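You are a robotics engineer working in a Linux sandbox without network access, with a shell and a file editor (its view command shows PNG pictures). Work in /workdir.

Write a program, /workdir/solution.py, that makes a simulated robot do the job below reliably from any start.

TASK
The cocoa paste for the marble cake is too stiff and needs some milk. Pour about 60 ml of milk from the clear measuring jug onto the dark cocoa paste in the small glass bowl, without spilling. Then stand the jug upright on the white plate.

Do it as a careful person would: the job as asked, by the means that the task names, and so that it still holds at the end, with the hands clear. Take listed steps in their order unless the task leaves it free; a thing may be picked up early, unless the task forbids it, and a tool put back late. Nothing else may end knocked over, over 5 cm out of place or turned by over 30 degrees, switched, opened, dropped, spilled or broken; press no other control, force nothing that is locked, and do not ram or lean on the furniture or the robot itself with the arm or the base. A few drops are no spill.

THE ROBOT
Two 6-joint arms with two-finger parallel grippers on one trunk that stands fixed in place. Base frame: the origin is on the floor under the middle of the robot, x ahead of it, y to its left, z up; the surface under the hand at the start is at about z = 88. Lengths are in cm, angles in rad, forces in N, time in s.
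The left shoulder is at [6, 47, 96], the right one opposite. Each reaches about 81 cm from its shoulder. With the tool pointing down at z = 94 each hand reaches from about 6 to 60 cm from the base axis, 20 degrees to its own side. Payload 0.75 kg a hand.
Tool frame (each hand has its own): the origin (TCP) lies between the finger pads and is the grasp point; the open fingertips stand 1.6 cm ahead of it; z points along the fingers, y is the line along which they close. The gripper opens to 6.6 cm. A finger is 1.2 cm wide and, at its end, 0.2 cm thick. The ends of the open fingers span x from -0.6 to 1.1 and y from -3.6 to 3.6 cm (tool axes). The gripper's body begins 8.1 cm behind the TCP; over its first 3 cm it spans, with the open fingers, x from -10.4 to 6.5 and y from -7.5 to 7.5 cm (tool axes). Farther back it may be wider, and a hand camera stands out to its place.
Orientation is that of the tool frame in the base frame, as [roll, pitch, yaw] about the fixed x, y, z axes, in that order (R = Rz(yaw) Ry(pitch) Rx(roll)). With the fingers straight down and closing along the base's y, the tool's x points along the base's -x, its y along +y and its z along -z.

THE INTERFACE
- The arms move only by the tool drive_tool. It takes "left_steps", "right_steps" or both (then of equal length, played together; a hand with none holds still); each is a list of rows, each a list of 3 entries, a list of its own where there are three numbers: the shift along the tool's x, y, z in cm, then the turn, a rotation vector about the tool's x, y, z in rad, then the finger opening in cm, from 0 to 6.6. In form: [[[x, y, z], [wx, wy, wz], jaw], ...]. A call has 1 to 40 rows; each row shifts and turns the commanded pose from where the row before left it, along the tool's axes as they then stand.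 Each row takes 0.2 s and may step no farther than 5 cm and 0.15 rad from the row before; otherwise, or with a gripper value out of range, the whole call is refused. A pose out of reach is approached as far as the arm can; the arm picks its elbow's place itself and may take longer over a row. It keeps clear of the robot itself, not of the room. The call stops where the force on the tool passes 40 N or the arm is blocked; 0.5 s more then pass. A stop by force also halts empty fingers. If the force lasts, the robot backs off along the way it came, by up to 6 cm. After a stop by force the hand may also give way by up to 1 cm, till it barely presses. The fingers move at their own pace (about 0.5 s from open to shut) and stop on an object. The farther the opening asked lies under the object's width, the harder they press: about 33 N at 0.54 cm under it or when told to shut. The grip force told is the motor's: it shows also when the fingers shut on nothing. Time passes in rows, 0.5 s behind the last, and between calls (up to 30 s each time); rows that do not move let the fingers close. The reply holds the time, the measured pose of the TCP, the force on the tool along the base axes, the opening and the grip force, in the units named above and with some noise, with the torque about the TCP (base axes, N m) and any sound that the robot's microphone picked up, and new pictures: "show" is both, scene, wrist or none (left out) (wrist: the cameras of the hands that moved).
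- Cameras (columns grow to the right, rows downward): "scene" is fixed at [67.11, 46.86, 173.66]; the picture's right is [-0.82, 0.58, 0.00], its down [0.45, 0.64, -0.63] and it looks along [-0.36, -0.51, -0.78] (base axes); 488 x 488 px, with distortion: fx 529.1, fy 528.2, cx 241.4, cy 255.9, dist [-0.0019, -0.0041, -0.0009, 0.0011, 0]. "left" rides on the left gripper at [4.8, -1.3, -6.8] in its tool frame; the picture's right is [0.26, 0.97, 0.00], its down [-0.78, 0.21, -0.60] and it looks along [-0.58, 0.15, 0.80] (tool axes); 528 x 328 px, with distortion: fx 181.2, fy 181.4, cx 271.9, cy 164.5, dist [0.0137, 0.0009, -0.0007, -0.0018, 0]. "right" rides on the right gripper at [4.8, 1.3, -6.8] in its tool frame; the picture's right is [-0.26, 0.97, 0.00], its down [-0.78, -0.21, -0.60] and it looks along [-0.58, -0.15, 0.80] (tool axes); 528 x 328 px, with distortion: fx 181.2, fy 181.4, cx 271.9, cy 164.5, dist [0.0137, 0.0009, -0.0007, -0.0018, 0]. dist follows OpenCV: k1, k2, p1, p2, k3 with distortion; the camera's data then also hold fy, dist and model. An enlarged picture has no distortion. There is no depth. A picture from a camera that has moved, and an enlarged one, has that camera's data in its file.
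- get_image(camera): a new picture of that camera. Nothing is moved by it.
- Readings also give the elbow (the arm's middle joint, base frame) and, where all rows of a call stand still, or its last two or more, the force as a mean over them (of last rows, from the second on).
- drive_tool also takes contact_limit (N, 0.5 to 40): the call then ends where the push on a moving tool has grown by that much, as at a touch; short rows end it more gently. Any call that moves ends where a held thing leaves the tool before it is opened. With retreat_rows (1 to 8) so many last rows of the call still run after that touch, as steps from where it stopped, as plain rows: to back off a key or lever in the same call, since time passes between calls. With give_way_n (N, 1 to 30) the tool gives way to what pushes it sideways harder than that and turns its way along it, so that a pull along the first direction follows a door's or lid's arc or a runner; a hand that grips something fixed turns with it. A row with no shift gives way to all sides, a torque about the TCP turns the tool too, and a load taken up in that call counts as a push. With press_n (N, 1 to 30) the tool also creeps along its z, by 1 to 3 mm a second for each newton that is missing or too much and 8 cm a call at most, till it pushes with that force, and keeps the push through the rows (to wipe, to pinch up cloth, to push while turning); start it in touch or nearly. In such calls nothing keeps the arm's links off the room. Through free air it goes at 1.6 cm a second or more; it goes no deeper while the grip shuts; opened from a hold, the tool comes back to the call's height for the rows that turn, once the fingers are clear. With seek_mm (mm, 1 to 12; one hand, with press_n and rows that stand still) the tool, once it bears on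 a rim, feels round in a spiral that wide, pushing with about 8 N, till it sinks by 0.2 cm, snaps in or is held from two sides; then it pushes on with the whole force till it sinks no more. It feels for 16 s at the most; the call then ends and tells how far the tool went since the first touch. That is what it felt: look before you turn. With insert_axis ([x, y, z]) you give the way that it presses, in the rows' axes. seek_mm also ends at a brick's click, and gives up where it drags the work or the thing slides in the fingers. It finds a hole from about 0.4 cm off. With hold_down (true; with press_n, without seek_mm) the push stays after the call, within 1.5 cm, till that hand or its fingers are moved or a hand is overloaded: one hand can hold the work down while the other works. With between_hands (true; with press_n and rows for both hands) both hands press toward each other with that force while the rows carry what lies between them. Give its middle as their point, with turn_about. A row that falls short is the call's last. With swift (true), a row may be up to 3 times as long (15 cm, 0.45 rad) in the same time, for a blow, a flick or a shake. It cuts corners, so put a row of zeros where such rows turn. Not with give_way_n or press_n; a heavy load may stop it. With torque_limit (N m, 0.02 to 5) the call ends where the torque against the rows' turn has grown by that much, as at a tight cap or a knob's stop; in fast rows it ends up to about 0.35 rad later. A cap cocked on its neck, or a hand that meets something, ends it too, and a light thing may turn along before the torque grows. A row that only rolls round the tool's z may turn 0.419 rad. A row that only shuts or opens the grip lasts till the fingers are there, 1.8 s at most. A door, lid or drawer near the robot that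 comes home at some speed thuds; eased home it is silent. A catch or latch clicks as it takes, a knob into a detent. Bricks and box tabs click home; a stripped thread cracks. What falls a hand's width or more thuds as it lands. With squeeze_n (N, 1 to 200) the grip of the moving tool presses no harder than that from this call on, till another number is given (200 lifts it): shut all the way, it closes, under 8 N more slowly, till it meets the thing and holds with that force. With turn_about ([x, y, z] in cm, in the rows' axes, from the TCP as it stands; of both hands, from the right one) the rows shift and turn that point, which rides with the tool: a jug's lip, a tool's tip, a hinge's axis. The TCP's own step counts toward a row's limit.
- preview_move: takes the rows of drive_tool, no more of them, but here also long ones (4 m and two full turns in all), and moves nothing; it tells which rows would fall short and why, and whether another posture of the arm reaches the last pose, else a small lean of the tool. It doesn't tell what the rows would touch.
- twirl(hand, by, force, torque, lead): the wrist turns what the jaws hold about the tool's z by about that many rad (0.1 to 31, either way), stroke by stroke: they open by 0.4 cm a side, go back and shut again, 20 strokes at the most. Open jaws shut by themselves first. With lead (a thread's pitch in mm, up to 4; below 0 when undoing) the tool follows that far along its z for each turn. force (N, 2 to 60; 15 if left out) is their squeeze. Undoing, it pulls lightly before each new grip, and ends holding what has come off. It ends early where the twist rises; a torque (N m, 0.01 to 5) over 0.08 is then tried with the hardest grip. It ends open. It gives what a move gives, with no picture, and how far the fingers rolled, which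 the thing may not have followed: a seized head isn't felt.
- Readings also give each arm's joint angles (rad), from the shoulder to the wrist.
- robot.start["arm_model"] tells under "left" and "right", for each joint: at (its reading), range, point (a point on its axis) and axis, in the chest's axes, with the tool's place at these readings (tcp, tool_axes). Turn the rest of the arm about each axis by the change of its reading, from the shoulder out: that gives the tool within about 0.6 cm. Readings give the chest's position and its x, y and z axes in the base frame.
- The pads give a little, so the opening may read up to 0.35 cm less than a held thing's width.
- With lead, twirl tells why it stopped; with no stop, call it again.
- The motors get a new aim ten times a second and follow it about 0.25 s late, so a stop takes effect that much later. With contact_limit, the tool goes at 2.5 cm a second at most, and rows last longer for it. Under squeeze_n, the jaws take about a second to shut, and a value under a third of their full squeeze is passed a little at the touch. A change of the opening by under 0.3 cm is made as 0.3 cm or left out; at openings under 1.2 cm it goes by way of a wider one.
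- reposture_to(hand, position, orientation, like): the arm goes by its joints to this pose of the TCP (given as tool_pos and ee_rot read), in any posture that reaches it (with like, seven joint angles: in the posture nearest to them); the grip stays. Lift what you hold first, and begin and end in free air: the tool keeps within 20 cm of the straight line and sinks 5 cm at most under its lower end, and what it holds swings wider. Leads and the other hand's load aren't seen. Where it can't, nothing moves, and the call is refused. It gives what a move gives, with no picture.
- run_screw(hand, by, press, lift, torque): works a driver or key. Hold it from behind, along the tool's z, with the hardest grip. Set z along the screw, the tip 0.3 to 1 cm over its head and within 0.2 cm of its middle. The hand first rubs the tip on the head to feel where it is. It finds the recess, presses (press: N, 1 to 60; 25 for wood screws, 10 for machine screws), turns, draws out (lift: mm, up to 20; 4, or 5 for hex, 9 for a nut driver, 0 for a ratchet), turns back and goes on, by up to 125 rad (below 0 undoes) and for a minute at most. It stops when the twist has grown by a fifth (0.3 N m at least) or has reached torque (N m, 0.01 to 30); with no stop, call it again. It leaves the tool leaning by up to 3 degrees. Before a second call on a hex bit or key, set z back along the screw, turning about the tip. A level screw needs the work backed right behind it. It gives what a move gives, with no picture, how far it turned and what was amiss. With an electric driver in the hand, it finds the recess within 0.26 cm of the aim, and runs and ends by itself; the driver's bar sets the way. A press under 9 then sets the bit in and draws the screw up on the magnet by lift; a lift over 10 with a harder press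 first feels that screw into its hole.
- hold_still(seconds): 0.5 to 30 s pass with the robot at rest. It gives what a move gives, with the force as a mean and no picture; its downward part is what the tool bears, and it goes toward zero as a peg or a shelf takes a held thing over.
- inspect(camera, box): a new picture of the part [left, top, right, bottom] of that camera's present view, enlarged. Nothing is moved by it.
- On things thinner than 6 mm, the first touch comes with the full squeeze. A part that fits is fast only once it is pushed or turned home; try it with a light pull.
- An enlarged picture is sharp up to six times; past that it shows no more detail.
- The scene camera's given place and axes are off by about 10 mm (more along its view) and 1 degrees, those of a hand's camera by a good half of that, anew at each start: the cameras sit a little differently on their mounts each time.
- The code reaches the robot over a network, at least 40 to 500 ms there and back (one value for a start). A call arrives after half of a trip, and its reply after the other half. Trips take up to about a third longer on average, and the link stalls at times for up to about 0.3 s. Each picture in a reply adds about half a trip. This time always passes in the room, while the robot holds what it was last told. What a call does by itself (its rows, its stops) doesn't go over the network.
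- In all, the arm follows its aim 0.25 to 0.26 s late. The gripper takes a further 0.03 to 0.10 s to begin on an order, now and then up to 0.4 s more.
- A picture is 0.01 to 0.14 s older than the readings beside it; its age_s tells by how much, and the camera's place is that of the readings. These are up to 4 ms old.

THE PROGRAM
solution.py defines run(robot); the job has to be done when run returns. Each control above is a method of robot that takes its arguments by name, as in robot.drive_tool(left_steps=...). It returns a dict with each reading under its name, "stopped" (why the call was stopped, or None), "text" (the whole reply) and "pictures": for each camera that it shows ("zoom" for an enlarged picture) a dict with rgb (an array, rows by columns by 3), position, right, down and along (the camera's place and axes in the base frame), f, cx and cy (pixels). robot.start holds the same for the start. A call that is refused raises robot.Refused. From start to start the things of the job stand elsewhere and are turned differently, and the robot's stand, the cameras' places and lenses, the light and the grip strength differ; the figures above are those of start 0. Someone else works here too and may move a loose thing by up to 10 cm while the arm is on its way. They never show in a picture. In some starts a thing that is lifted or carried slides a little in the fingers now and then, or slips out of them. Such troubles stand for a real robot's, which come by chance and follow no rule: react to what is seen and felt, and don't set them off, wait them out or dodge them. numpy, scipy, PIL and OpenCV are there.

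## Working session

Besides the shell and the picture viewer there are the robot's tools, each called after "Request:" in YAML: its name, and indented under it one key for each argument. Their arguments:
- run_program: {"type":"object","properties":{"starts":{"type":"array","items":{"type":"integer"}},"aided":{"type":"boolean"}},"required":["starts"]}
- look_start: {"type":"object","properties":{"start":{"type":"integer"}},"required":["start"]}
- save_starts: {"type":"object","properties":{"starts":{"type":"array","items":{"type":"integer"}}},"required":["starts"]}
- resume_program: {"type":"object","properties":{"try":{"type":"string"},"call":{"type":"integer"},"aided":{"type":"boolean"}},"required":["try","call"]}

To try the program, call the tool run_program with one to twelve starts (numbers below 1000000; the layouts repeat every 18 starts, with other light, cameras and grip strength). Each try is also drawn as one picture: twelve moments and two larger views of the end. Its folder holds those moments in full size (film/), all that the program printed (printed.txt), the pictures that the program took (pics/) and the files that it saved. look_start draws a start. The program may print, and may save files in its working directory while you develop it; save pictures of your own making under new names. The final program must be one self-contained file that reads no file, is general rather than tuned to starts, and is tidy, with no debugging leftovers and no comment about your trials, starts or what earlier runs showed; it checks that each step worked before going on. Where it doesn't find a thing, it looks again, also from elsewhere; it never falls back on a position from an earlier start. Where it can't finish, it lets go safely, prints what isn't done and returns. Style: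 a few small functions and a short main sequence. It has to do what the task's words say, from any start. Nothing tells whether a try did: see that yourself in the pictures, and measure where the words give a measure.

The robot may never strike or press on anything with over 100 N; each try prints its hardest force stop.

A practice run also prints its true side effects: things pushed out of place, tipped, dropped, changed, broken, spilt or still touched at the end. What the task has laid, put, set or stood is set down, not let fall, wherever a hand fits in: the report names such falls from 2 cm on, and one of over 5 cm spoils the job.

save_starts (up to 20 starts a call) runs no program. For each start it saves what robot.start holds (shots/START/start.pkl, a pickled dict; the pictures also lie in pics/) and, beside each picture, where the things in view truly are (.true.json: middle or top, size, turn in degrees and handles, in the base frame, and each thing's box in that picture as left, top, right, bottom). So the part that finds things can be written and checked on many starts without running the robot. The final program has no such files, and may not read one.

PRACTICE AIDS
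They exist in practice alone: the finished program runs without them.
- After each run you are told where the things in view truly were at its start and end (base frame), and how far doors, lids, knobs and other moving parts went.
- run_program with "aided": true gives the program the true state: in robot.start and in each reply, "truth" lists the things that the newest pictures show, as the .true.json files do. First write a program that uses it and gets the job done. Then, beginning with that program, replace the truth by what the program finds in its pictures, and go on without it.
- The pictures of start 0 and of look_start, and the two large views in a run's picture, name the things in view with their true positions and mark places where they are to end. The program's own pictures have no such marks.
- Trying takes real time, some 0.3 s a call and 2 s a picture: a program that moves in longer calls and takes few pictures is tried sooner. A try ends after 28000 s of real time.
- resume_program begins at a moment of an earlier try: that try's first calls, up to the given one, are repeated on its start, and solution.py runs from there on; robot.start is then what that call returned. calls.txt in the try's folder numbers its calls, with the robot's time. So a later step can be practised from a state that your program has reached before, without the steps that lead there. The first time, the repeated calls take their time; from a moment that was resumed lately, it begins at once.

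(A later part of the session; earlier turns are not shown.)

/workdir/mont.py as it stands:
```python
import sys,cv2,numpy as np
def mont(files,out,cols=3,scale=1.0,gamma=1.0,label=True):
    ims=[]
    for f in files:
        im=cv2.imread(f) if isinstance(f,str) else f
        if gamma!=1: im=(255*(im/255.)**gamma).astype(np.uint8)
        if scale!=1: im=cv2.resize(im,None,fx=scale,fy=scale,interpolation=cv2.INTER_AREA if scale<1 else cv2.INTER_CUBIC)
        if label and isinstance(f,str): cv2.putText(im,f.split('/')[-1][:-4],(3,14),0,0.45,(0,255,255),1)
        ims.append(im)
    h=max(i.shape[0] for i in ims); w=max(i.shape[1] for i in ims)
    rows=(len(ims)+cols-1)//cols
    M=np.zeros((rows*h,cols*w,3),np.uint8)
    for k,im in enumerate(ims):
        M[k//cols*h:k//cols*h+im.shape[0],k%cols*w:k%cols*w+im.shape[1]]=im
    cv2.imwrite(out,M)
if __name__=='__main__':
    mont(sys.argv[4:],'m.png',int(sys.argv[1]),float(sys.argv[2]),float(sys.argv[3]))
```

```bash
cd /workdir; cat parts/p3_vision.py parts/p3b_eyes.py
```

```text
# ---------------------------------------------------------------- fitting outlines to pictures

GLASS, WHITE = 0, 1
SCHEDULES, WHITE_BLUR = ((20, 10, 5, 2.5), (10, 5, 2.5), (5, 5, 2.5)), 8
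PRIOR_WEIGHT, EDGE_TRUST = 15, 0.015
RANDOM = np.random.default_rng(0)


def slope(image):
    smooth = cv2.GaussianBlur(image.astype(np.float32), (0, 0), 0.7)
    return cv2.Sobel(smooth, -1, 1, 0, scale=1 / 8) + 1j * cv2.Sobel(smooth, -1, 0, 1, scale=1 / 8)


def blurred(field, width):
    return cv2.GaussianBlur(field.real, (0, 0), width) + 1j * cv2.GaussianBlur(field.imag, (0, 0), width)


class View:
    """A picture without distortion and the edges in it. A pixel is the complex number column + 1j * row.

    An outline is a list of (curve, kind). A GLASS curve matches any faint line; a WHITE one matches an edge
    that has the brighter side on its left.
    """

    def __init__(self, picture):
        self.rgb, self.f, self.centre = picture["rgb"], picture["f"], picture["cx"] + 1j * picture["cy"]
        self.eye = np.array(picture["position"], float)
        self.axes = np.column_stack([picture["right"], picture["down"], picture["along"]])
        self.white, self.fields = self.rgb.min(axis=2), {}
        faint, bold = slope(np.log(self.rgb.mean(axis=2) + 20)), slope((self.white / 255) ** 2)
        self.edges = np.array([faint ** 2 / (abs(faint) ** 2 + 0.03 ** 2), bold / (abs(bold) + 0.04)])
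        self.clear = np.pad(np.ones(np.subtract(self.white.shape, 2)), 1)

    def hide(self, corners):
        """Leave out what lies within this outline in the picture."""
        polygon = np.int32(np.column_stack([corners.real, corners.imag]))
        cv2.polylines(cv2.fillPoly(self.clear, [polygon], 0), [polygon], True, 0, int(self.f / 30))

    def pixels(self, points):
        local = (points - self.eye) @ self.axes
        return self.centre + self.f * (local[..., 0] + 1j * local[..., 1]) / np.maximum(local[..., 2], 1)

    def cells(self, pixels):
        rows, columns = self.white.shape
        return (pixels.imag + 0.5).clip(0, rows - 1).astype(int), (pixels.real + 0.5).clip(0, columns - 1).astype(int)

    def pieces(self, outline):
        """The outline's short pieces in the picture: their middles, normals, weights and kinds."""
        ends = [self.pixels(curve) for curve, _ in outline]
        steps = np.hstack([np.diff(end) for end in ends]) + 1e-9
        kinds = np.hstack([np.full(curve.shape[-2] - 1, kind) for curve, kind in outline])
        middles = np.hstack([end[..., :-1] for end in ends]) + steps / 2
        return middles, -1j * steps / abs(steps), np.minimum(abs(steps), 8) * (1 + kinds), kinds

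    def matcher(self, blur):
        """A function that tells how near to edges pieces with these middles, normals and kinds lie, up to 1."""
        if blur not in self.fields:
            fields = np.array([blurred(field * self.clear, blur) for field in self.edges]) * blur
            self.fields[blur] = fields / np.hypot(abs(fields), 1.2)
        return lambda middles, normals, kinds: (self.fields[blur][(kinds, *self.cells(middles))] / normals ** (2 - kinds)).real

    def profiles(self, middles, normals, kinds, offsets):
        """How well the pieces lie on edges when moved across by these offsets, up to 1."""
        at = middles[:, None] + normals[:, None] * offsets
        both = [sum(cv2.remap(part, np.float32(at.real + side * normals.imag[:, None]),
                              np.float32(at.imag - side * normals.real[:, None]), cv2.INTER_LINEAR) * factor
                    for part, factor in ((field.real, 1), (field.imag, 1j)) for side in (-1, 1)) for field in self.edges]
        match = np.where(kinds[:, None] == GLASS, *both) / (2 * normals ** (2 - kinds))[:, None]
        return match.real.clip(0) * self.clear[self.cells(at)]

    def support(self, outline):
        """For each kind, the share of the outline that lies on an edge. What is hidden counts less."""
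        middles, normals, weights, kinds = self.pieces(outline)
        found = self.profiles(middles, normals, kinds, np.arange(-1.5, 2)).max(axis=1) * weights
        weights = weights * (0.3 + 0.7 * self.clear[self.cells(middles)])
        return [found[kinds == k].sum() / max(weights[kinds == k].sum(), 1) for k in (GLASS, WHITE)]


def linearised(view, model, x):
    """The pieces of the outline model(x), and how their middles move with each number of x."""
    middles, *rest = view.pieces(model(x))
    return middles, *rest, np.array([view.pieces(model(x + 0.02 * e))[0] - middles for e in np.eye(len(x))]) / 0.02


def rough_fit(view, model, x, blurs):
    """Draw random tries and keep the best, on ever less blurred edges."""
    scatter = np.eye(len(x))
    for blur in blurs:
        middles, normals, weights, kinds, moves = linearised(view, model, x)
        match, centre = view.matcher(blur), x
        weights = weights * (1 + kinds * blur / WHITE_BLUR)
        for _ in range(4):
            tries = RANDOM.multivariate_normal(x, scatter, 500)
            scores = match(middles + (tries - centre) @ moves, normals, kinds) @ weights
            best = tries[np.argsort(PRIOR_WEIGHT * (tries ** 2).sum(axis=1) - scores)[:40]]
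            x, scatter = best.mean(axis=0), 0.8 * np.cov(best.T) + 0.3 * scatter
    return x


def fine_fit(view, model, x):
    """Pull each piece of the outline toward the edge beside it, by least squares."""
    offsets = np.arange(-6, 6.1, 0.5)
    for width in (2.0, 1.4, 1.0):
        middles, normals, weights, kinds, moves = linearised(view, model, x)
        across, centre = (moves / normals).real.T, x
        profiles = view.profiles(middles, normals, kinds, offsets) ** 2 + 1e-6
        for _ in range(12):
            near = profiles * np.exp(-0.5 * ((offsets - (across @ (x - centre))[:, None]) / width) ** 2) + 1e-12
            trust = EDGE_TRUST * weights * near.sum(axis=1) / width ** 3
            aims = near @ offsets / near.sum(axis=1) + across @ centre
            x = np.linalg.solve(across.T * trust @ across + np.eye(len(x)), across.T @ (trust * aims))
    return x


def fit(view, model, size):
    """The numbers, each expected within about 1 of zero, for which the outline model(numbers) fits the view best."""
    def score(x):
        middles, normals, weights, kinds = view.pieces(model(x))
        return view.profiles(middles, normals, kinds, np.arange(-1, 1.1, 0.5)).max(axis=1) ** 2 @ weights - PRIOR_WEIGHT * x @ x

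    return max((fine_fit(view, model, rough_fit(view, model, np.zeros(size), blurs)) for blurs in SCHEDULES), key=score)


# ---------------------------------------------------------------- the things' outlines

MILK_FLOOR, MILK_RADIUS, FLARE, WALL = 0.18, 4.8, 0.065, 0.25
HANDLE = np.array([[5.9, 13.26], [7.69, 13.37], [8.18, 13.3], [8.64, 13.11], [9.03, 12.81], [9.33, 12.42],
                   [9.52, 11.96], [9.58, 11.47], [9.26, 3.55]])
HANDLE_FLAT, HANDLE_ROUND = 0.6, 0.45
BEAD_RADIUS, BEAD_HEIGHT, BEAD_ROUND = 8.05, 8.6, 0.4
FINGER = np.array([[1.5, 1.41, -1.4], [0.88, 0.01, 1.7], [0.0, -0.05, 1.7], [-1.57, 0.38, -2.9]])


def unit(vectors):
    return vectors / norm(vectors, axis=-1, keepdims=True)


def ring(radius, height, count=60):
    angles = np.linspace(0, 2 * np.pi, count + 1)
    return np.column_stack([radius * np.cos(angles), radius * np.sin(angles), np.full(count + 1, height)])


def evenly(curve, count):
    lengths = np.r_[0, np.cumsum(norm(np.diff(curve, axis=0), axis=1))]
    return np.column_stack([np.interp(np.linspace(0, lengths[-1], count), lengths, part) for part in curve.T])


def milk_surface(up, ml):
    """The edge of the milk's surface in the jug's frame, where up is the upward direction."""
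    heights = np.linspace(0, JUG_HEIGHT, 800)
    radii, lean = MILK_RADIUS + FLARE * heights, max(norm(up[:2]), 0.003)

    def surplus(level):
        wet = ((level - up[2] * heights) / lean / radii).clip(-1, 1)
        return np.mean(radii ** 2 * (np.arccos(-wet) + wet * np.sqrt(1 - wet ** 2))) * JUG_HEIGHT - max(ml, 3)

    level = brentq(surplus, -7, 16, xtol=1e-5)
    angles = bearing(-up) + np.arccos(np.clip(-level / lean / MILK_RADIUS, -1, 1)) * np.linspace(-1, 1, 90)
    outward = np.column_stack([np.cos(angles), np.sin(angles), 0 * angles])
    foot, wall = MILK_RADIUS * outward, FLARE * outward + [0, 0, 1]
    edge = foot + wall * np.minimum((level - foot @ up) / np.maximum(wall @ up, 0.01), JUG_HEIGHT)[:, None]
    return evenly(np.vstack([edge, edge[:1]]), 71) + [0, 0, MILK_FLOOR]


def handle_outline(eye):
    """Down one side of the flat, rounded handle as the eye sees it, round its end and up the other side."""
    spine = np.insert(evenly(HANDLE, 26), 1, 0, axis=1)
    sides = unit(np.cross(np.gradient(spine, axis=0), spine - eye))
    turn = np.linspace(0, np.pi, 9)[1:-1, None]
    end = np.cos(turn) * sides[-1] + np.sin(turn) * unit(np.cross(spine[-1] - eye, sides[-1]))
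    normals = np.vstack([sides, end, -sides[::-1]])
    flat = np.tanh(4 * normals) * [0, HANDLE_FLAT, 0]
    return np.vstack([spine, np.tile(spine[-1], (7, 1)), spine[::-1]]) + HANDLE_ROUND * normals + flat


def jug_glass(eye):
    """The handle, the rim, the foot's near half and the wall's sides as the eye sees them, all in the jug's frame."""
    from_spout = np.abs(np.linspace(-np.pi, np.pi, 81))
    rim = ring(JUG_RADIUS + 1.24 * np.exp(-(from_spout / 0.303) ** 1.76), JUG_HEIGHT, 80)
    graze = np.arccos(np.clip((MILK_RADIUS + FLARE * eye[2]) / norm(eye[:2]), -1, 1))
    wall = np.linspace([MILK_RADIUS, 0, 0], [MILK_RADIUS + FLARE * 13, 0, 13], 16)
    sides = [(wall + [out, 0, 0]) @ about_z(bearing(eye) + side * graze).T for side in (1, -1) for out in (0, WALL)]
    foot = ring(MILK_RADIUS + WALL, 0.2, 40)[10:31] @ about_z(bearing(-eye)).T
    return [handle_outline(eye), rim, foot, *sides]


def jug_outline(view, jug, ml, up):
    glass = [(apply(jug, curve), GLASS) for curve in jug_glass(apply(inv(jug), view.eye))]
    return glass + [(apply(jug, milk_surface(up @ jug[:3, :3], ml)), WHITE)]


def bowl_outline(view, place):
    """Both sides of the thick bead round the bowl's rim."""
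    bead = ring(BEAD_RADIUS, BEAD_HEIGHT, 70) + place
    sides = BEAD_ROUND * unit(np.cross(np.gradient(bead, axis=0), bead - view.eye))
    return [(bead + sides, GLASS), (bead - sides, GLASS)]


def plate_outline(view, place):
    return [(ring(PLATE_RADIUS, PLATE_HEIGHT) + place, WHITE)]


def finger_outline(tool, gap):
    finger = evenly(FINGER + [0, gap / 2, 0], 50)
    return [(apply(tool, finger * [1, -1, 1]), WHITE), (apply(tool, finger[::-1]), WHITE)]


# ---------------------------------------------------------------- finding the things

Thing = namedtuple("Thing", "name rings outline least_support")
JUG = Thing("jug", [(4.9, 1.6, WHITE), (4.9, 1.6, WHITE), (JUG_RADIUS, JUG_HEIGHT, GLASS)], jug_outline, 0.4)
BOWL = Thing("bowl", [(BEAD_RADIUS, BEAD_HEIGHT, GLASS)], bowl_outline, 0.55)
PLATE = Thing("plate", [(PLATE_RADIUS, PLATE_HEIGHT, WHITE)], plate_outline, 0.3)
Sighting = namedtuple("Sighting", "jug ml glass white")
Doubt = namedtuple("Doubt", "level height degrees ml")
USUAL_ML = 115.0


def search(view, thing, near, others):
    """The place on the table where the thing's rings match best: near its last place, if any, and off the others."""
    places = np.mgrid[22:84:0.5, -46:44:0.5, TABLE:TABLE + 1].reshape(3, -1).T
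    for other in others:
        places = places[norm(places - other, axis=1) > 11]
    if near is not None:
        places = places[norm(places - near, axis=1) < 14]
    middles, normals, _, kinds = view.pieces([(places[:, None] + ring(r, z, 30), kind) for r, z, kind in thing.rings])
    seen = view.clear[view.cells(middles)].sum(axis=1)
    scores = view.matcher(2)(middles, normals, kinds).sum(axis=1) / seen.clip(0.6 * len(kinds))
    if thing is BOWL and near is None:
        scores -= view.white[view.cells(view.pixels(places[:, None] + ring(2, 3, 8)))].mean(axis=1) / 400
    return places[np.argmax(scores)]


def fit_round(view, thing, guess):
    """The bowl's or the plate's place, and how well its outline is seen there."""
    def place(x):
        return guess + [x[0], x[1], 0] + x[2] * unit(guess - view.eye)

    found = place(fit(view, lambda x: thing.outline(view, place(x)), 3))
    return found, max(view.support(thing.outline(view, found)))


def fit_jug(view, guess, ml, doubt, held=False, outline=jug_outline):
    """A sighting of the jug near the guess. Unless it is held, its milk is taken to lie flat in it."""
    def state(x):
        turn = pose(GRIP_POINT, turned(rad(doubt.degrees) * x[3:6])) @ pose(-GRIP_POINT)
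        jug = pose(x[:3] * [doubt.level, doubt.level, doubt.height]) @ guess @ turn
        return jug, ml + doubt.ml * x[6], unit(np.r_[0.012 * x[7:], 1]) if held else jug[:3, 2]

    found = state(fit(view, lambda x: outline(view, *state(x)), 7 + 2 * held))
    return Sighting(*found[:2], *view.support(outline(view, *found)))


def fit_standing_jug(view, place):
    """First the jug's round body, then the way its handle points, then all of it."""
    def without_handle(*state):
        return jug_outline(*state)[1:]

    def handle_match(jug):
        middles, normals, weights, kinds = view.pieces(jug_outline(view, jug, body.ml, jug[:3, 2])[:2])
        return match(middles, normals, kinds) @ weights / np.sqrt(weights.sum())

    body = fit_jug(view, standing(place, 0), USUAL_ML, Doubt(1.2, 1.2, 1, 25), outline=without_handle)
    match = view.matcher(2)
    guess = max((body.jug @ pose(rotation=about_z(yaw)) for yaw in rad(np.arange(0, 360, 2))), key=handle_match)
    return fit_jug(view, guess, body.ml, Doubt(0.5, 0.5, 1.5, 15))


class Eyes:
    """The cameras. offset: how far each has been found to sit from its given place, in its own axes."""

    def __init__(self, robot, arms):
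        self.robot, self.arms = robot, arms
        self.first = {camera: View(picture) for camera, picture in robot.start["pictures"].items()}
        self.first_tool = {hand: arm.tool for hand, arm in arms.items()}
        self.offset = {camera: np.zeros(3) for camera in self.first}

    def box(self, camera, point):
        """The part of the camera's picture that shows a jug's length round the point; all of it if there is none."""
        view = self.first[camera]
        size = np.array(view.white.shape[::-1])
        if point is None:
            return 0, 0, *size
        if camera in self.arms:
            point = apply(self.first_tool[camera] @ inv(self.arms[camera].tool), point)
        point = point - view.axes @ self.offset[camera]
        pixel, half = view.pixels(point), size * min(12.5 * view.f / norm(point - view.eye) / size.min(), 0.5)
        middle = np.clip([pixel.real, pixel.imag], half, size - half)
        return *(middle - half), *(middle + half)

    def picture(self, camera, point=None):
        reply = self.robot.inspect(camera=camera, box=[int(side) for side in self.box(camera, point)])
        view = View(reply["pictures"]["zoom"])
        view.eye += view.axes @ self.offset[camera]
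        return view

    def look(self, camera, point=None):
        """All that the camera sees, or a close-up round the point, without the hand's own fingers."""
        view = self.picture(camera, point)
        if camera in self.arms:
            for curve, _ in finger_outline(self.arms[camera].tool, self.arms[camera].gap):
                edge = view.pixels(curve)
                view.hide(np.r_[edge[0] + 60 * (edge[0] - edge[1]), edge, edge[-1] + 60 * (edge[-1] - edge[-2])])
        return view

    def correct_scene(self, shift):
        self.offset["scene"] += shift @ self.first["scene"].axes

    def calibrate(self, hand):
        """Find where the hand's camera sits, from the fingers that it sees against the wall."""
        def fingers(x):
            return finger_outline(pose(-0.5 * x) @ self.arms[hand].tool, self.arms[hand].gap)

        view = self.picture(hand)
        x = fit(view, fingers, 3)
        if view.support(fingers(x))[WHITE] > 0.25:
            self.offset[hand] += 0.5 * x @ view.axes

    def find(self, thing, camera, near=None, others=()):
        """The thing's pose on the table, or None if this camera doesn't show it."""
        place = search(self.look(camera), thing, near, others)
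        view = self.look(camera, place + [0, 0, thing.rings[-1][1] / 2])
        if thing is JUG:
            seen = fit_standing_jug(view, place)
            return seen.jug if min(seen.glass, seen.white) > thing.least_support else None
        place, support = fit_round(view, thing, place)
        return pose(place) if support > thing.least_support else None
```

```bash
cd /workdir; cat parts/p4_arm.py parts/p5_job.py; cat parts/devlog.py 2>/dev/null || cat devlog.py
```

```text
# ---------------------------------------------------------------- moving an arm

class Arm:
    """One arm. tool is the pose that it reads and aim the one that it was told; the soft joints keep them apart."""

    def __init__(self, robot, hand):
        self.robot, self.hand, self.jaw = robot, hand, OPEN
        self.read(robot.start)
        self.aim = self.tool

    def read(self, reply):
        axes = Rotation.from_euler("xyz", reply[self.hand + "_ee_rot"]).as_matrix()
        self.tool, self.gap = pose(reply[self.hand + "_tool_pos"], axes), reply[self.hand + "_finger_gap"]

    def holds(self):
        return self.jaw == 0 and 0.2 < self.gap < 1.7

    def drive(self, aims):
        """Play one row for each pose."""
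        for first in range(0, len(aims), 40):
            part = aims[first:first + 40]
            steps = [inv(a) @ b for a, b in zip([self.aim] + part, part)]
            rows = [[step[:3, 3].tolist(), turn_of(step[:3, :3]).tolist(), self.jaw] for step in steps]
            reply = self.robot.drive_tool(**{self.hand + "_steps": rows})
            self.read(reply)
            self.aim = self.tool if reply["stopped"] else part[-1]
            if reply["stopped"]:
                raise Trouble(f"the {self.hand} arm was stopped: {reply['stopped']}")
            if self.jaw == 0 and not self.holds():
                raise Trouble("the handle is not between the fingers")

    def follow(self, path, pace):
        """Go along a path, starting and ending gently, by at most pace cm or a like turn in a row."""
        marks = np.linspace(0, 1, 41)
        tools = [path(u) for u in marks]
        efforts = [max(norm((b - a)[:3, 3]), 30 * norm(turn_of(a[:3, :3].T @ b[:3, :3])),
                       20 * abs(wrapped(joints(self.hand, b) - joints(self.hand, a))).max())
                   for a, b in zip(tools, tools[1:])]
        total = np.r_[0, np.cumsum(efforts)] / pace
        shares = np.linspace(0, 1, int(1.5 * total[-1]) + 3)[1:]
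        if total[-1] > 0.01:
            self.drive([path(u) for u in np.interp(shares ** 2 * (3 - 2 * shares) * total[-1], total, marks)])

    def settle(self, goal, within):
        """Bring the pose that is read to the goal, without leading it by more than friction explains."""
        for _ in range(7):
            if apart(self.tool, goal) < within:
                return
            self.follow(line(self.aim, carried_along(self.aim, self.tool, goal)), SLOW)
            if apart(self.tool, self.aim) > MOST_LEAD:
                return

    def set_jaw(self, opening):
        self.jaw = opening
        self.drive([self.aim] * 5)


# ---------------------------------------------------------------- the job

ML_PER_RAD = 550.0


def brimming_tilt(ml):
    """The tilt at which this much milk reaches the lip."""
    return rad(81) - ml / ML_PER_RAD


def tilt_of(jug):
    return np.arccos(min(jug[2, 2], 1))


class Job:
    """What is known so far, and the steps. held is the jug's pose in the tool of the arm that has it."""

    def __init__(self, robot):
        self.arms = {hand: Arm(robot, hand) for hand in SHOULDER}
        self.eyes = Eyes(robot, self.arms)
        self.layout = self.arm = self.grip = self.held = self.ml_to_keep = None
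        self.way_out, self.ml, self.poured = [], USUAL_ML, False

    # looking

    def find(self, thing, near=None, others=()):
        """The thing's pose, from the scene camera or else from a free hand's camera."""
        found = self.eyes.find(thing, "scene", near, others)
        for arm in self.arms.values():
            if found is None and arm is not self.arm:
                arm.follow(swing(arm.hand, arm.aim, lookout(arm.hand)), FAST)
                found = self.eyes.find(thing, arm.hand, near, others)
                arm.follow(swing(arm.hand, arm.aim, parked(arm.hand)), FAST)
        if found is None:
            raise Trouble(f"the {thing.name} is not to be seen")
        return found

    def place_of(self, thing, near=None, others=()):
        return np.r_[self.find(thing, near, others)[:2, 3], TABLE]

    def survey(self):
        """Clear the view, check the hands' cameras and find the three things."""
        for arm in self.arms.values():
            arm.set_jaw(NARROW)
            arm.follow(swing(arm.hand, arm.aim, parked(arm.hand)), FAST)
            self.eyes.calibrate(arm.hand)
        plate = self.place_of(PLATE)
        jug = self.find(JUG, others=[plate])
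        self.eyes.correct_scene(np.array([0, 0, np.clip(TABLE - jug[2, 3], -2.5, 2.5)]))
        bowl = self.place_of(BOWL, others=[plate, jug[:3, 3]])
        self.layout = Layout(self.eyes.first["scene"].eye, standing(jug[:3, 3], bearing(jug[:3, 0])), bowl, plate)

    def look_round(self):
        """Find again what stands on the table."""
        layout = self.layout
        layout.bowl, layout.plate = self.place_of(BOWL, layout.bowl), self.place_of(PLATE, layout.plate)
        jug = self.find(JUG, others=[layout.bowl, layout.plate])
        layout.jug = standing(jug[:3, 3], bearing(jug[:3, 0]))

    def check_place(self, thing):
        """Look whether the bowl or the plate is still where the jug has been taken."""
        before = getattr(self.layout, thing.name)
        now = self.place_of(thing, before)
        setattr(self.layout, thing.name, now)
        if norm(now - before) > 3:
            raise Moved(f"the {thing.name} has been moved")

    def aim_at_handle(self, jug, doubt):
        """The standing jug's pose as the hand's camera sees it. The arm's readings may make it lean."""
        seen = fit_jug(self.eyes.look(self.arm.hand, apply(jug, MIDDLE)), jug, self.ml, doubt)
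        if seen.glass < 0.3 or seen.white < 0.3:
            raise Trouble("the jug is not before the hand")
        return seen.jug

    def watch(self, doubt):
        """A sighting of the held jug by the scene camera, which also corrects held; None if it is unclear."""
        guess = self.arm.tool @ self.held
        view = self.eyes.look("scene", apply(guess, MIDDLE))
        for widening in (1, 2):
            seen = fit_jug(view, guess, self.ml, Doubt(*np.multiply(doubt, widening)), held=True)
            if seen.glass > 0.5:
                self.held = inv(self.arm.tool) @ seen.jug
                return seen
        return None

    # taking the jug and setting it down

    def travel(self, tool, pace, load=None):
        for path in passage(self.arm.hand, self.arm.aim, tool, self.layout, load):
            self.arm.follow(path, pace)

    def pick_up(self, grip):
        """Put one finger through the handle, guided by the hand's camera, and close."""
        self.arm = arm = self.arms[grip.hand]
        jug, tool_on_jug = self.layout.jug, in_hand(grip.side)
        for path in passage(arm.hand, arm.aim, jug @ tool_on_jug @ STAND_OFF, self.layout)[:2]:
            arm.follow(path, FAST)
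        jug = self.aim_at_handle(jug, Doubt(2, 1, 3, 15))
        arm.follow(line(arm.aim, jug @ tool_on_jug @ STAND_OFF), STEADY)
        self.way_out = [arm.aim]
        jug = self.aim_at_handle(jug, Doubt(0.9, 0.7, 2.5, 15))
        for _ in range(3):
            arm.settle(backed(jug @ tool_on_jug, 4.5), 0.3)
            jug = self.aim_at_handle(jug, Doubt(0.7, 0.7, 2.5, 15))
            if apart(arm.tool, backed(jug @ tool_on_jug, 4.5)) < 0.7:
                break
        self.way_out.append(arm.aim)
        arm.settle(jug @ tool_on_jug, 0.2)
        arm.set_jaw(0.0)
        self.grip, self.held, self.way_out = grip, inv(tool_on_jug), []
        error = (arm.tool[:3, 3] - apply(self.layout.jug, GRIP_POINT)) * [1, 1, 0]
        self.eyes.correct_scene(error)
        self.layout.jug, self.layout.bowl, self.layout.plate = None, self.layout.bowl + error, self.layout.plate + error

    def carry(self, jug):
        self.travel(jug @ in_hand(self.grip.side), STEADY, apply(self.held, JUG_HULL))

    def put_down(self, jug):
        """Lower the jug from just above this pose, and let go of it."""
        for height in (4, 2.5):
            self.watch(Doubt(0.7, 0.7, 5, 15))
            self.arm.settle(raised(jug, height) @ inv(self.held), 0.4)
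        self.arm.settle(raised(jug, -0.2) @ inv(self.held), 0.3)
        self.layout.jug = jug
        self.way_out = [self.arm.tool @ STAND_OFF, backed(self.arm.tool, 4.5)]
        self.withdraw()

    def withdraw(self):
        """Open the hand, draw it out of the handle and park it."""
        self.grip = None
        self.arm.set_jaw(NARROW)
        while self.way_out:
            self.arm.follow(line(self.arm.aim, self.way_out.pop()), SLOW)
        self.travel(parked(self.arm.hand), FAST)
        self.arm = None

    def take_jug(self):
        """Get the jug into a grip that serves for the next step, setting it down between grips."""
        for _ in range(5):
            routes = Routes(self.layout, self.poured)
            if self.grip is None:
                self.pick_up(routes.first_grip())
            rest = routes.resting_pose(self.grip)
            if rest is None:
                return
            self.carry(raised(rest, 5))
            self.put_down(rest)
            self.look_round()
        raise Trouble("no grip has been found that serves")

    def let_go(self):
        """Stand the jug on a free part of the table, if it is in a hand, and take the hand away."""
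        if self.grip and self.arm.holds():
            rest = min(resting_poses(self.layout), key=lambda jug: standing_cost(self.grip, jug, self.layout))
            self.carry(raised(rest, 5))
            self.put_down(rest)
        elif self.arm:
            self.withdraw()

    # pouring

    def tilted(self):
        return tilt_of(self.arm.tool @ self.held)

    def tilt(self, yaw, angle, pace):
        """Tilt the jug over the bowl by so much more."""
        def tool(u):
            return pouring(self.layout.bowl, yaw, start + u * angle) @ inv(self.held)

        start, aim = self.tilted(), self.arm.aim
        self.arm.follow(lambda u: carried_along(aim, tool(0), tool(u)), pace)

    def measure(self, doubt):
        """Let the milk come to rest, then read how much is in the tilted jug."""
        self.arm.drive([self.arm.aim] * 4)
        seen = self.watch(doubt)
        if seen is None or seen.white < 0.35:
            raise Trouble("the milk in the jug is not to be seen")
        self.ml = seen.ml

    def bring_to_brim(self, yaw):
        """Tilt the jug till the milk is nearly at the lip, with the lip over the middle of the bowl."""
        self.tilt(yaw, rad(42), STEADY)
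        self.measure(Doubt(0.8, 0.8, 5, 25))
        for margin in rad([9, 4.5]):
            self.check_place(BOWL)
            goal = brimming_tilt(self.ml) - margin
            self.arm.settle(pouring(self.layout.bowl, yaw, goal) @ inv(self.held), 0.4)
            self.measure(Doubt(0.5, 0.5, 2.5, 12))

    def trickle(self, yaw):
        """Tilt by small steps till the milk in the jug is down to what it is to keep, then stop the flow."""
        for _ in range(25):
            if self.ml < self.ml_to_keep + 2.5:
                break
            self.tilt(yaw, np.clip(0.65 * (brimming_tilt(self.ml_to_keep) - self.tilted()), rad(0.4), rad(2.5)), SLOW / 3)
            self.measure(Doubt(0.3, 0.3, 1.5, 15))
        self.tilt(yaw, -rad(9), SLOW)
        self.measure(Doubt(0.4, 0.4, 2, 8))

    def pour(self):
        yaw = pour_plan(self.grip, self.layout)[1]
        self.carry(pouring(self.layout.bowl, yaw, 0))
        self.check_place(BOWL)
        try:
            self.bring_to_brim(yaw)
            if self.ml_to_keep is None:
                self.ml_to_keep = self.ml - WANTED_ML
            for _ in range(2):
                if not self.poured:
                    self.trickle(yaw)
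                    self.poured = self.ml < self.ml_to_keep + 5
        finally:
            if self.arm.holds():
                self.tilt(yaw, -self.tilted(), STEADY)
        if not self.poured:
            raise Trouble("too little milk has run out")
        print(f"Poured {self.ml_to_keep + WANTED_ML - self.ml:.0f} ml.")

    def stand_on_plate(self):
        yaw = plate_plan(self.grip, self.layout)[1]
        self.carry(standing(self.layout.plate, yaw, TABLE + PLATE_FLOOR + 6))
        self.check_place(PLATE)
        self.put_down(standing(self.layout.plate, yaw, TABLE + PLATE_FLOOR))
        view = self.eyes.look("scene", apply(self.layout.jug, MIDDLE))
        seen = fit_jug(view, self.layout.jug, self.ml, Doubt(1, 0.5, 3, 5))
        if seen.glass < 0.4 or norm(seen.jug[:2, 3] - self.layout.plate[:2]) > 3.5 or tilt_of(seen.jug) > rad(8):
            raise Trouble("the jug does not stand upright on the plate")


def run(robot):
    job = Job(robot)
    for _ in range(ATTEMPTS):
        try:
            if job.layout is None:
                job.survey()
            elif job.grip is None:
                job.look_round()
            if not job.poured:
                job.take_jug()
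                job.pour()
            job.take_jug()
            job.stand_on_plate()
            return
        except Moved as trouble:
            print(f"Trying again: {trouble}.")
        except Trouble as trouble:
            print(f"Trying again: {trouble}.")
            job.let_go()
    job.let_go()
    print("Not done:", "" if job.poured else "pouring the milk,", "standing the jug on the plate.")


# ======== development logging
import pickle, time
np.set_printoptions(precision=2, suppress=True, linewidth=200)
deg = np.degrees
LOG = {"n": 0, "fits": [], "reply": None, "job": None}
_out = open("dev.txt", "w")


def note(*a):
    print("%6.1f" % LOG["reply"]["time"], *a, file=_out, flush=True)


def describe(J):
    return "%s yaw %.1f tilt %.1f" % (J[:3, 3], deg(bearing(J[:3, 0])), deg(tilt_of(J)))


def true_text(name="measuring jug"):
    for t in LOG["reply"].get("truth") or []:
        if t["name"] == name:
            return "TRUE %s yaw %s tilt %s z %s" % (t["centre"], t.get("yaw"), t.get("tilt"), t.get("foot_top_z"))
    return ""


def draw(view, outline, text):
    im = (255 * (view.rgb[:, :, ::-1] / 255) ** 0.7).astype(np.uint8).copy()
    im[view.clear == 0] //= np.array([1, 2, 2], np.uint8)
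    for c, k in outline:
        for u in view.pixels(c):
            if abs(u) < 3000:
                cv2.circle(im, (int(u.real * 16), int(u.imag * 16)), 14, [(0, 255, 0), (255, 0, 255)][k], -1, cv2.LINE_AA, 4)
    cv2.putText(im, text, (3, 36), 0, 0.6, (0, 255, 255), 1, cv2.LINE_AA)
    cv2.imwrite("o%03d.jpg" % LOG["n"], im)


def packed(view):
    return dict(png=cv2.imencode(".png", view.rgb)[1], position=view.eye.copy(), right=view.axes[:, 0], down=view.axes[:, 1], along=view.axes[:, 2],
                f=view.f, cx=view.centre.real, cy=view.centre.imag, clear=np.packbits(view.clear > 0))


_fit_jug, _fit_round, _run = fit_jug, fit_round, run


def fit_jug(view, guess, ml, doubt, held=False, outline=jug_outline):
    s = _fit_jug(view, guess, ml, doubt, held, outline)
    if outline is jug_outline:
        LOG["n"] += 1
        who = [f.name for f in __import__("traceback").extract_stack()[-4:-1]]
        note("  o%03d" % LOG["n"], who[-1][:6], describe(s.jug), "ml %.1f g %.2f w %.2f" % s[1:], "moved %.1f %.0fdeg" % (
            norm(apply(s.jug, GRIP_POINT) - apply(guess, GRIP_POINT)), deg(norm(turn_of(s.jug[:3, :3].T @ guess[:3, :3])))), true_text())
        draw(view, jug_outline(view, s.jug, s.ml, np.array([0, 0, 1.]) if held else s.jug[:3, 2]), "%.0f ml t%.1f g%.2f w%.2f" % (s.ml, deg(tilt_of(s.jug)), s.glass, s.white))
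        job = LOG["job"]
        LOG["fits"].append(dict(n=LOG["n"], who=who, pic=packed(view), guess=guess, ml=ml, doubt=tuple(doubt), held=held, seen=tuple(s),
                                truth=LOG["reply"].get("truth"), tool=job.arm and job.arm.tool, gap=job.arm and job.arm.gap))
    return s


def fit_round(view, thing, guess):
    p, s = _fit_round(view, thing, guess)
    LOG["n"] += 1
    note("  o%03d" % LOG["n"], thing.name, p, "%.2f" % s, true_text({"bowl": "small glass bowl", "plate": "side plate"}[thing.name]))
    draw(view, thing.outline(view, p), "%s %.2f" % (thing.name, s))
    LOG["fits"].append(dict(n=LOG["n"], who=[thing.name], pic=packed(view), guess=guess, seen=(p, s), truth=LOG["reply"].get("truth")))
    return p, s


def traced(cls, name):
    inner = getattr(cls, name)

    def outer(self, *a, **k):
        note(name, *[describe(x) if getattr(x, "shape", 0) == (4, 4) else getattr(x, "name", x) for x in a])
        return inner(self, *a, **k)
    setattr(cls, name, outer)


for _name in ("survey", "look_round", "pick_up", "carry", "put_down", "withdraw", "let_go", "pour", "trickle", "stand_on_plate"):
    traced(Job, _name)
_settle, _set_jaw, _init = Arm.settle, Arm.set_jaw, Job.__init__


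def settle(self, goal, within):
    c = LOG["calls"]
    _settle(self, goal, within)
    note("    settle %d calls, off %.2f" % (LOG["calls"] - c, apart(self.tool, goal)), (self.tool - goal)[:3, 3], "lead", (self.aim - self.tool)[:3, 3],
         "%.1fdeg" % deg(norm(turn_of(self.aim[:3, :3].T @ self.tool[:3, :3]))), "F", LOG["reply"][self.hand + "_contact_force"], "gap %.2f" % self.gap)


def set_jaw(self, o):
    try:
        _set_jaw(self, o)
    finally:
        note("    jaw", self.hand, o, "gap %.2f" % self.gap, self.tool[:3, 3], true_text())


def init(self, robot):
    LOG["job"] = self
    _init(self, robot)


Arm.settle, Arm.set_jaw, Job.__init__ = settle, set_jaw, init


class Spy:
    def __init__(self, robot):
        self.robot, self.start, self.Refused = robot, robot.start, robot.Refused
        LOG["reply"], LOG["calls"] = dict(robot.start), 0

    def __getattr__(self, name):
        def call(**k):
            r = getattr(self.robot, name)(**k)
            LOG["calls"] += 1
            LOG["reply"].update({k: v for k, v in r.items() if v is not None})
            if r.get("stopped"):
                note("STOPPED", r["text"][:600])
            for line_ in r["text"].splitlines():
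                if "sound" in line_ or "heard" in line_:
                    note("SOUND", line_[:200])
            return r
        return call


def run(robot):
    t0 = time.time()
    try:
        _run(Spy(robot))
    finally:
        note("end; calls", LOG["calls"], "real %.0f s" % (time.time() - t0))
        pickle.dump(LOG["fits"], open("fits.pkl", "wb"))
```

```bash
cd /workdir; ls; ls runs | tail -20; cat tplan.py; cat dev.py; cat replay.py
```

```text
a.txt
b.txt
base.py
build.sh
cal.py
cal2.py
data
dev.py
devlog.py
e1.py
e2.py
fit1.py
m.png
m0.png
m1.png
m2.png
mont.py
ov.py
parts
pics
replay.py
runs
shots
solution.py
start0
t10.py
t11.py
t12.py
t13.py
t14.py
t2.py
t3.py
t4.py
t5.py
t6.py
t7.py
t8.py
t9.py
tab.py
tplan.py
012_start0
012_start1
012_start10
012_start11
012_start2
012_start3
012_start4
012_start5
012_start6
012_start7
012_start8
012_start9
013_start11
014_start11
015_start108
015_start110
015_start111
015_start114
015_start116
015_start120
import pickle,time,sys,json,numpy as np
exec(open('parts/p1_geo.py').read()+open('parts/p2_plan.py').read())
np.set_printoptions(precision=1,suppress=True)
def truth(i):
    s=pickle.load(open(f'shots/{i}/start.pkl','rb'))
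    T={t['name']:t for t in json.load(open(f'shots/{i}/pics/000_scene.true.json'))['things']}
    t=T['measuring jug']; y=rad(t['yaw']); pl=lambda n:np.array([*T[n]['centre'][:2],88])
    L=Layout(s['pictures']['scene']['position'],standing(np.array(t['centre'])-1.4*about_z(y)[:,0],y),pl('small glass bowl'),pl('side plate'))
    return s,L
def sim(L,paths=True):
    s=''; n=0; grip=None
    def way(h,a,b,load=None):
        if not paths: return ''
        try: p=passage(h,a,b,L,load); return ''
        except Trouble: return ' NOWAY'
    for poured in (False,True):
        R=Routes(L,poured)
        for k in range(6):
            if grip is None:
                grip=R.first_grip(); n+=1; s+=' %s%+d(%.1f)'%(grip.hand[0],grip.side,standing_cost(grip,L.jug,L))
                g=in_hand(grip.side); tool=L.jug@g; load=apply(inv(g),JUG_HULL); h=grip.hand
                s+=way(h,parked(h),tool@STAND_OFF); L.jug=None
            rest=R.resting_pose(grip)
            if rest is None: break
            s+=way(h,tool,rest@g,load); J=L.jug=rest; s+=' >[%.0f,%.0f,%.0f](%.1f)'%(J[0,3],J[1,3],np.degrees(bearing(J[:3,0])),standing_cost(grip,J,L)); grip=None
        else: raise Trouble('loop')
        if not poured:
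            c,yaw=pour_plan(grip,L); t2=pouring(L.bowl,yaw,0)@g; s+=way(h,tool,t2,load); tool=t2
            s+=' POUR(%.1f y%.0f d%.0f w%.1f)'%(c,np.degrees(yaw),max(norm(wrist_of(h,pouring(L.bowl,yaw,t)@g)) for t in rad([0,50,80])),watching_cost(grip,pouring(L.bowl,yaw,rad(75)),L))
        else:
            c,yaw=plate_plan(grip,L); t2=standing(L.plate,yaw,88.6)@g; s+=way(h,tool,t2,load); s+=' PLATE(%.1f y%.0f)'%(c,np.degrees(yaw))
    return n,s
if __name__=='__main__':
  for i in range(int(sys.argv[1]),int(sys.argv[2])):
    s,L=truth(i); t0=time.time()
    try: print(i,*sim(L),'%.1fs'%(time.time()-t0))
    except Trouble as e: print(i,'FAIL',e)
import pickle,json,time,sys,glob,os
for _p in sorted(glob.glob('/workdir/parts/p*.py')): exec(compile(open(_p).read(),_p,'exec'))
from mont import mont
np.set_printoptions(precision=2,suppress=True,linewidth=200)
deg=np.degrees
def load(path):
    d=json.load(open(path+'.json')); d['rgb']=cv2.imread(path+'.png')[:,:,::-1].copy()
    for k in ('position','right','down','along'): d[k]=np.array(d[k])
    return d
def overlay(view,outline,s=1.6,gamma=.7,text=''):
    im=cv2.resize((255*(view.rgb[:,:,::-1]/255)**gamma).astype(np.uint8),None,fx=s,fy=s,interpolation=cv2.INTER_CUBIC)
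    for c,k in outline:
        for u in view.pixels(c):
            if abs(u)<3000: cv2.circle(im,(int(((u.real+.5)*s-.5)*16),int(((u.imag+.5)*s-.5)*16)),16,[(0,255,0),(255,0,255)][k],-1,cv2.LINE_AA,4)
    cv2.putText(im,text,(3,16),0,0.55,(0,255,255),1,cv2.LINE_AA)
    return im
def jug_true(t):
    y=rad(t['yaw']); return standing(np.array(t['centre'])-1.4*about_z(y)[:,0],y)
def zooms(): return [pickle.load(open(f'/workdir/data/z{i}.pkl','rb')) for i in range(18)]
def unpack(f):
    p=dict(f['pic']); p['rgb']=cv2.imdecode(p['png'],1); v=View(p); v.clear=np.unpackbits(p['clear'])[:v.clear.size].reshape(v.clear.shape).astype(float); return v
def fits(pattern):
    for d in sorted(glob.glob('/workdir/runs/'+pattern+'/fits.pkl')):
        for f in pickle.load(open(d,'rb')): f['run']=d.split('/')[-2]; yield f
from dev import *
import dev
def true_of(f):
    for t in f['truth'] or []:
        if t['name']=='measuring jug': return t
def pours(pat):
    R={}
    for f in fits(pat):
        if f['who'][-2:]==['measure','watch']: R.setdefault(f['run'],{})[f['pic']['png'].tobytes()[:4000]]=f
    return {k:list(v.values()) for k,v in R.items()}
def replay(F,doubts,out=None):
    held=inv(F[0]['tool'])@F[0]['guess']; ml=F[0]['ml']; rows=[]
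    for k,f in enumerate(F):
        v=unpack(f); d=doubts[min(k,len(doubts)-1)]
        s=fit_jug(v,f['tool']@held,ml,d,True); held=inv(f['tool'])@s.jug; ml=s.ml; t=true_of(f)
        rows.append([ml,deg(tilt_of(s.jug)),deg(tilt_of(s.jug))-t['tilt'] if t else 0,deg(wrapped(bearing(s.jug[:3,0]-s.jug[:3,2])-rad(t['yaw']))) if t else 0,100*s.glass,100*s.white])
        if out is not None: out.append(overlay(v,jug_outline(v,s.jug,s.ml,np.array([0,0,1.])),1,text='%.0f'%ml))
    return np.array(rows).T
if __name__=='__main__':
    np.set_printoptions(precision=1,formatter={'float':'{:5.1f}'.format})
    P=pours(sys.argv[1])
    for pw,tr in eval(sys.argv[2]):
        dev.PRIOR_WEIGHT,dev.EDGE_TRUST=pw,tr
        for run,F in P.items():
            print(run,pw,tr); print(replay(F,[Doubt(.8,.8,5,25),Doubt(.4,.4,2,12),Doubt(.3,.3,1.5,12),Doubt(.15,.15,.7,15)]))
```

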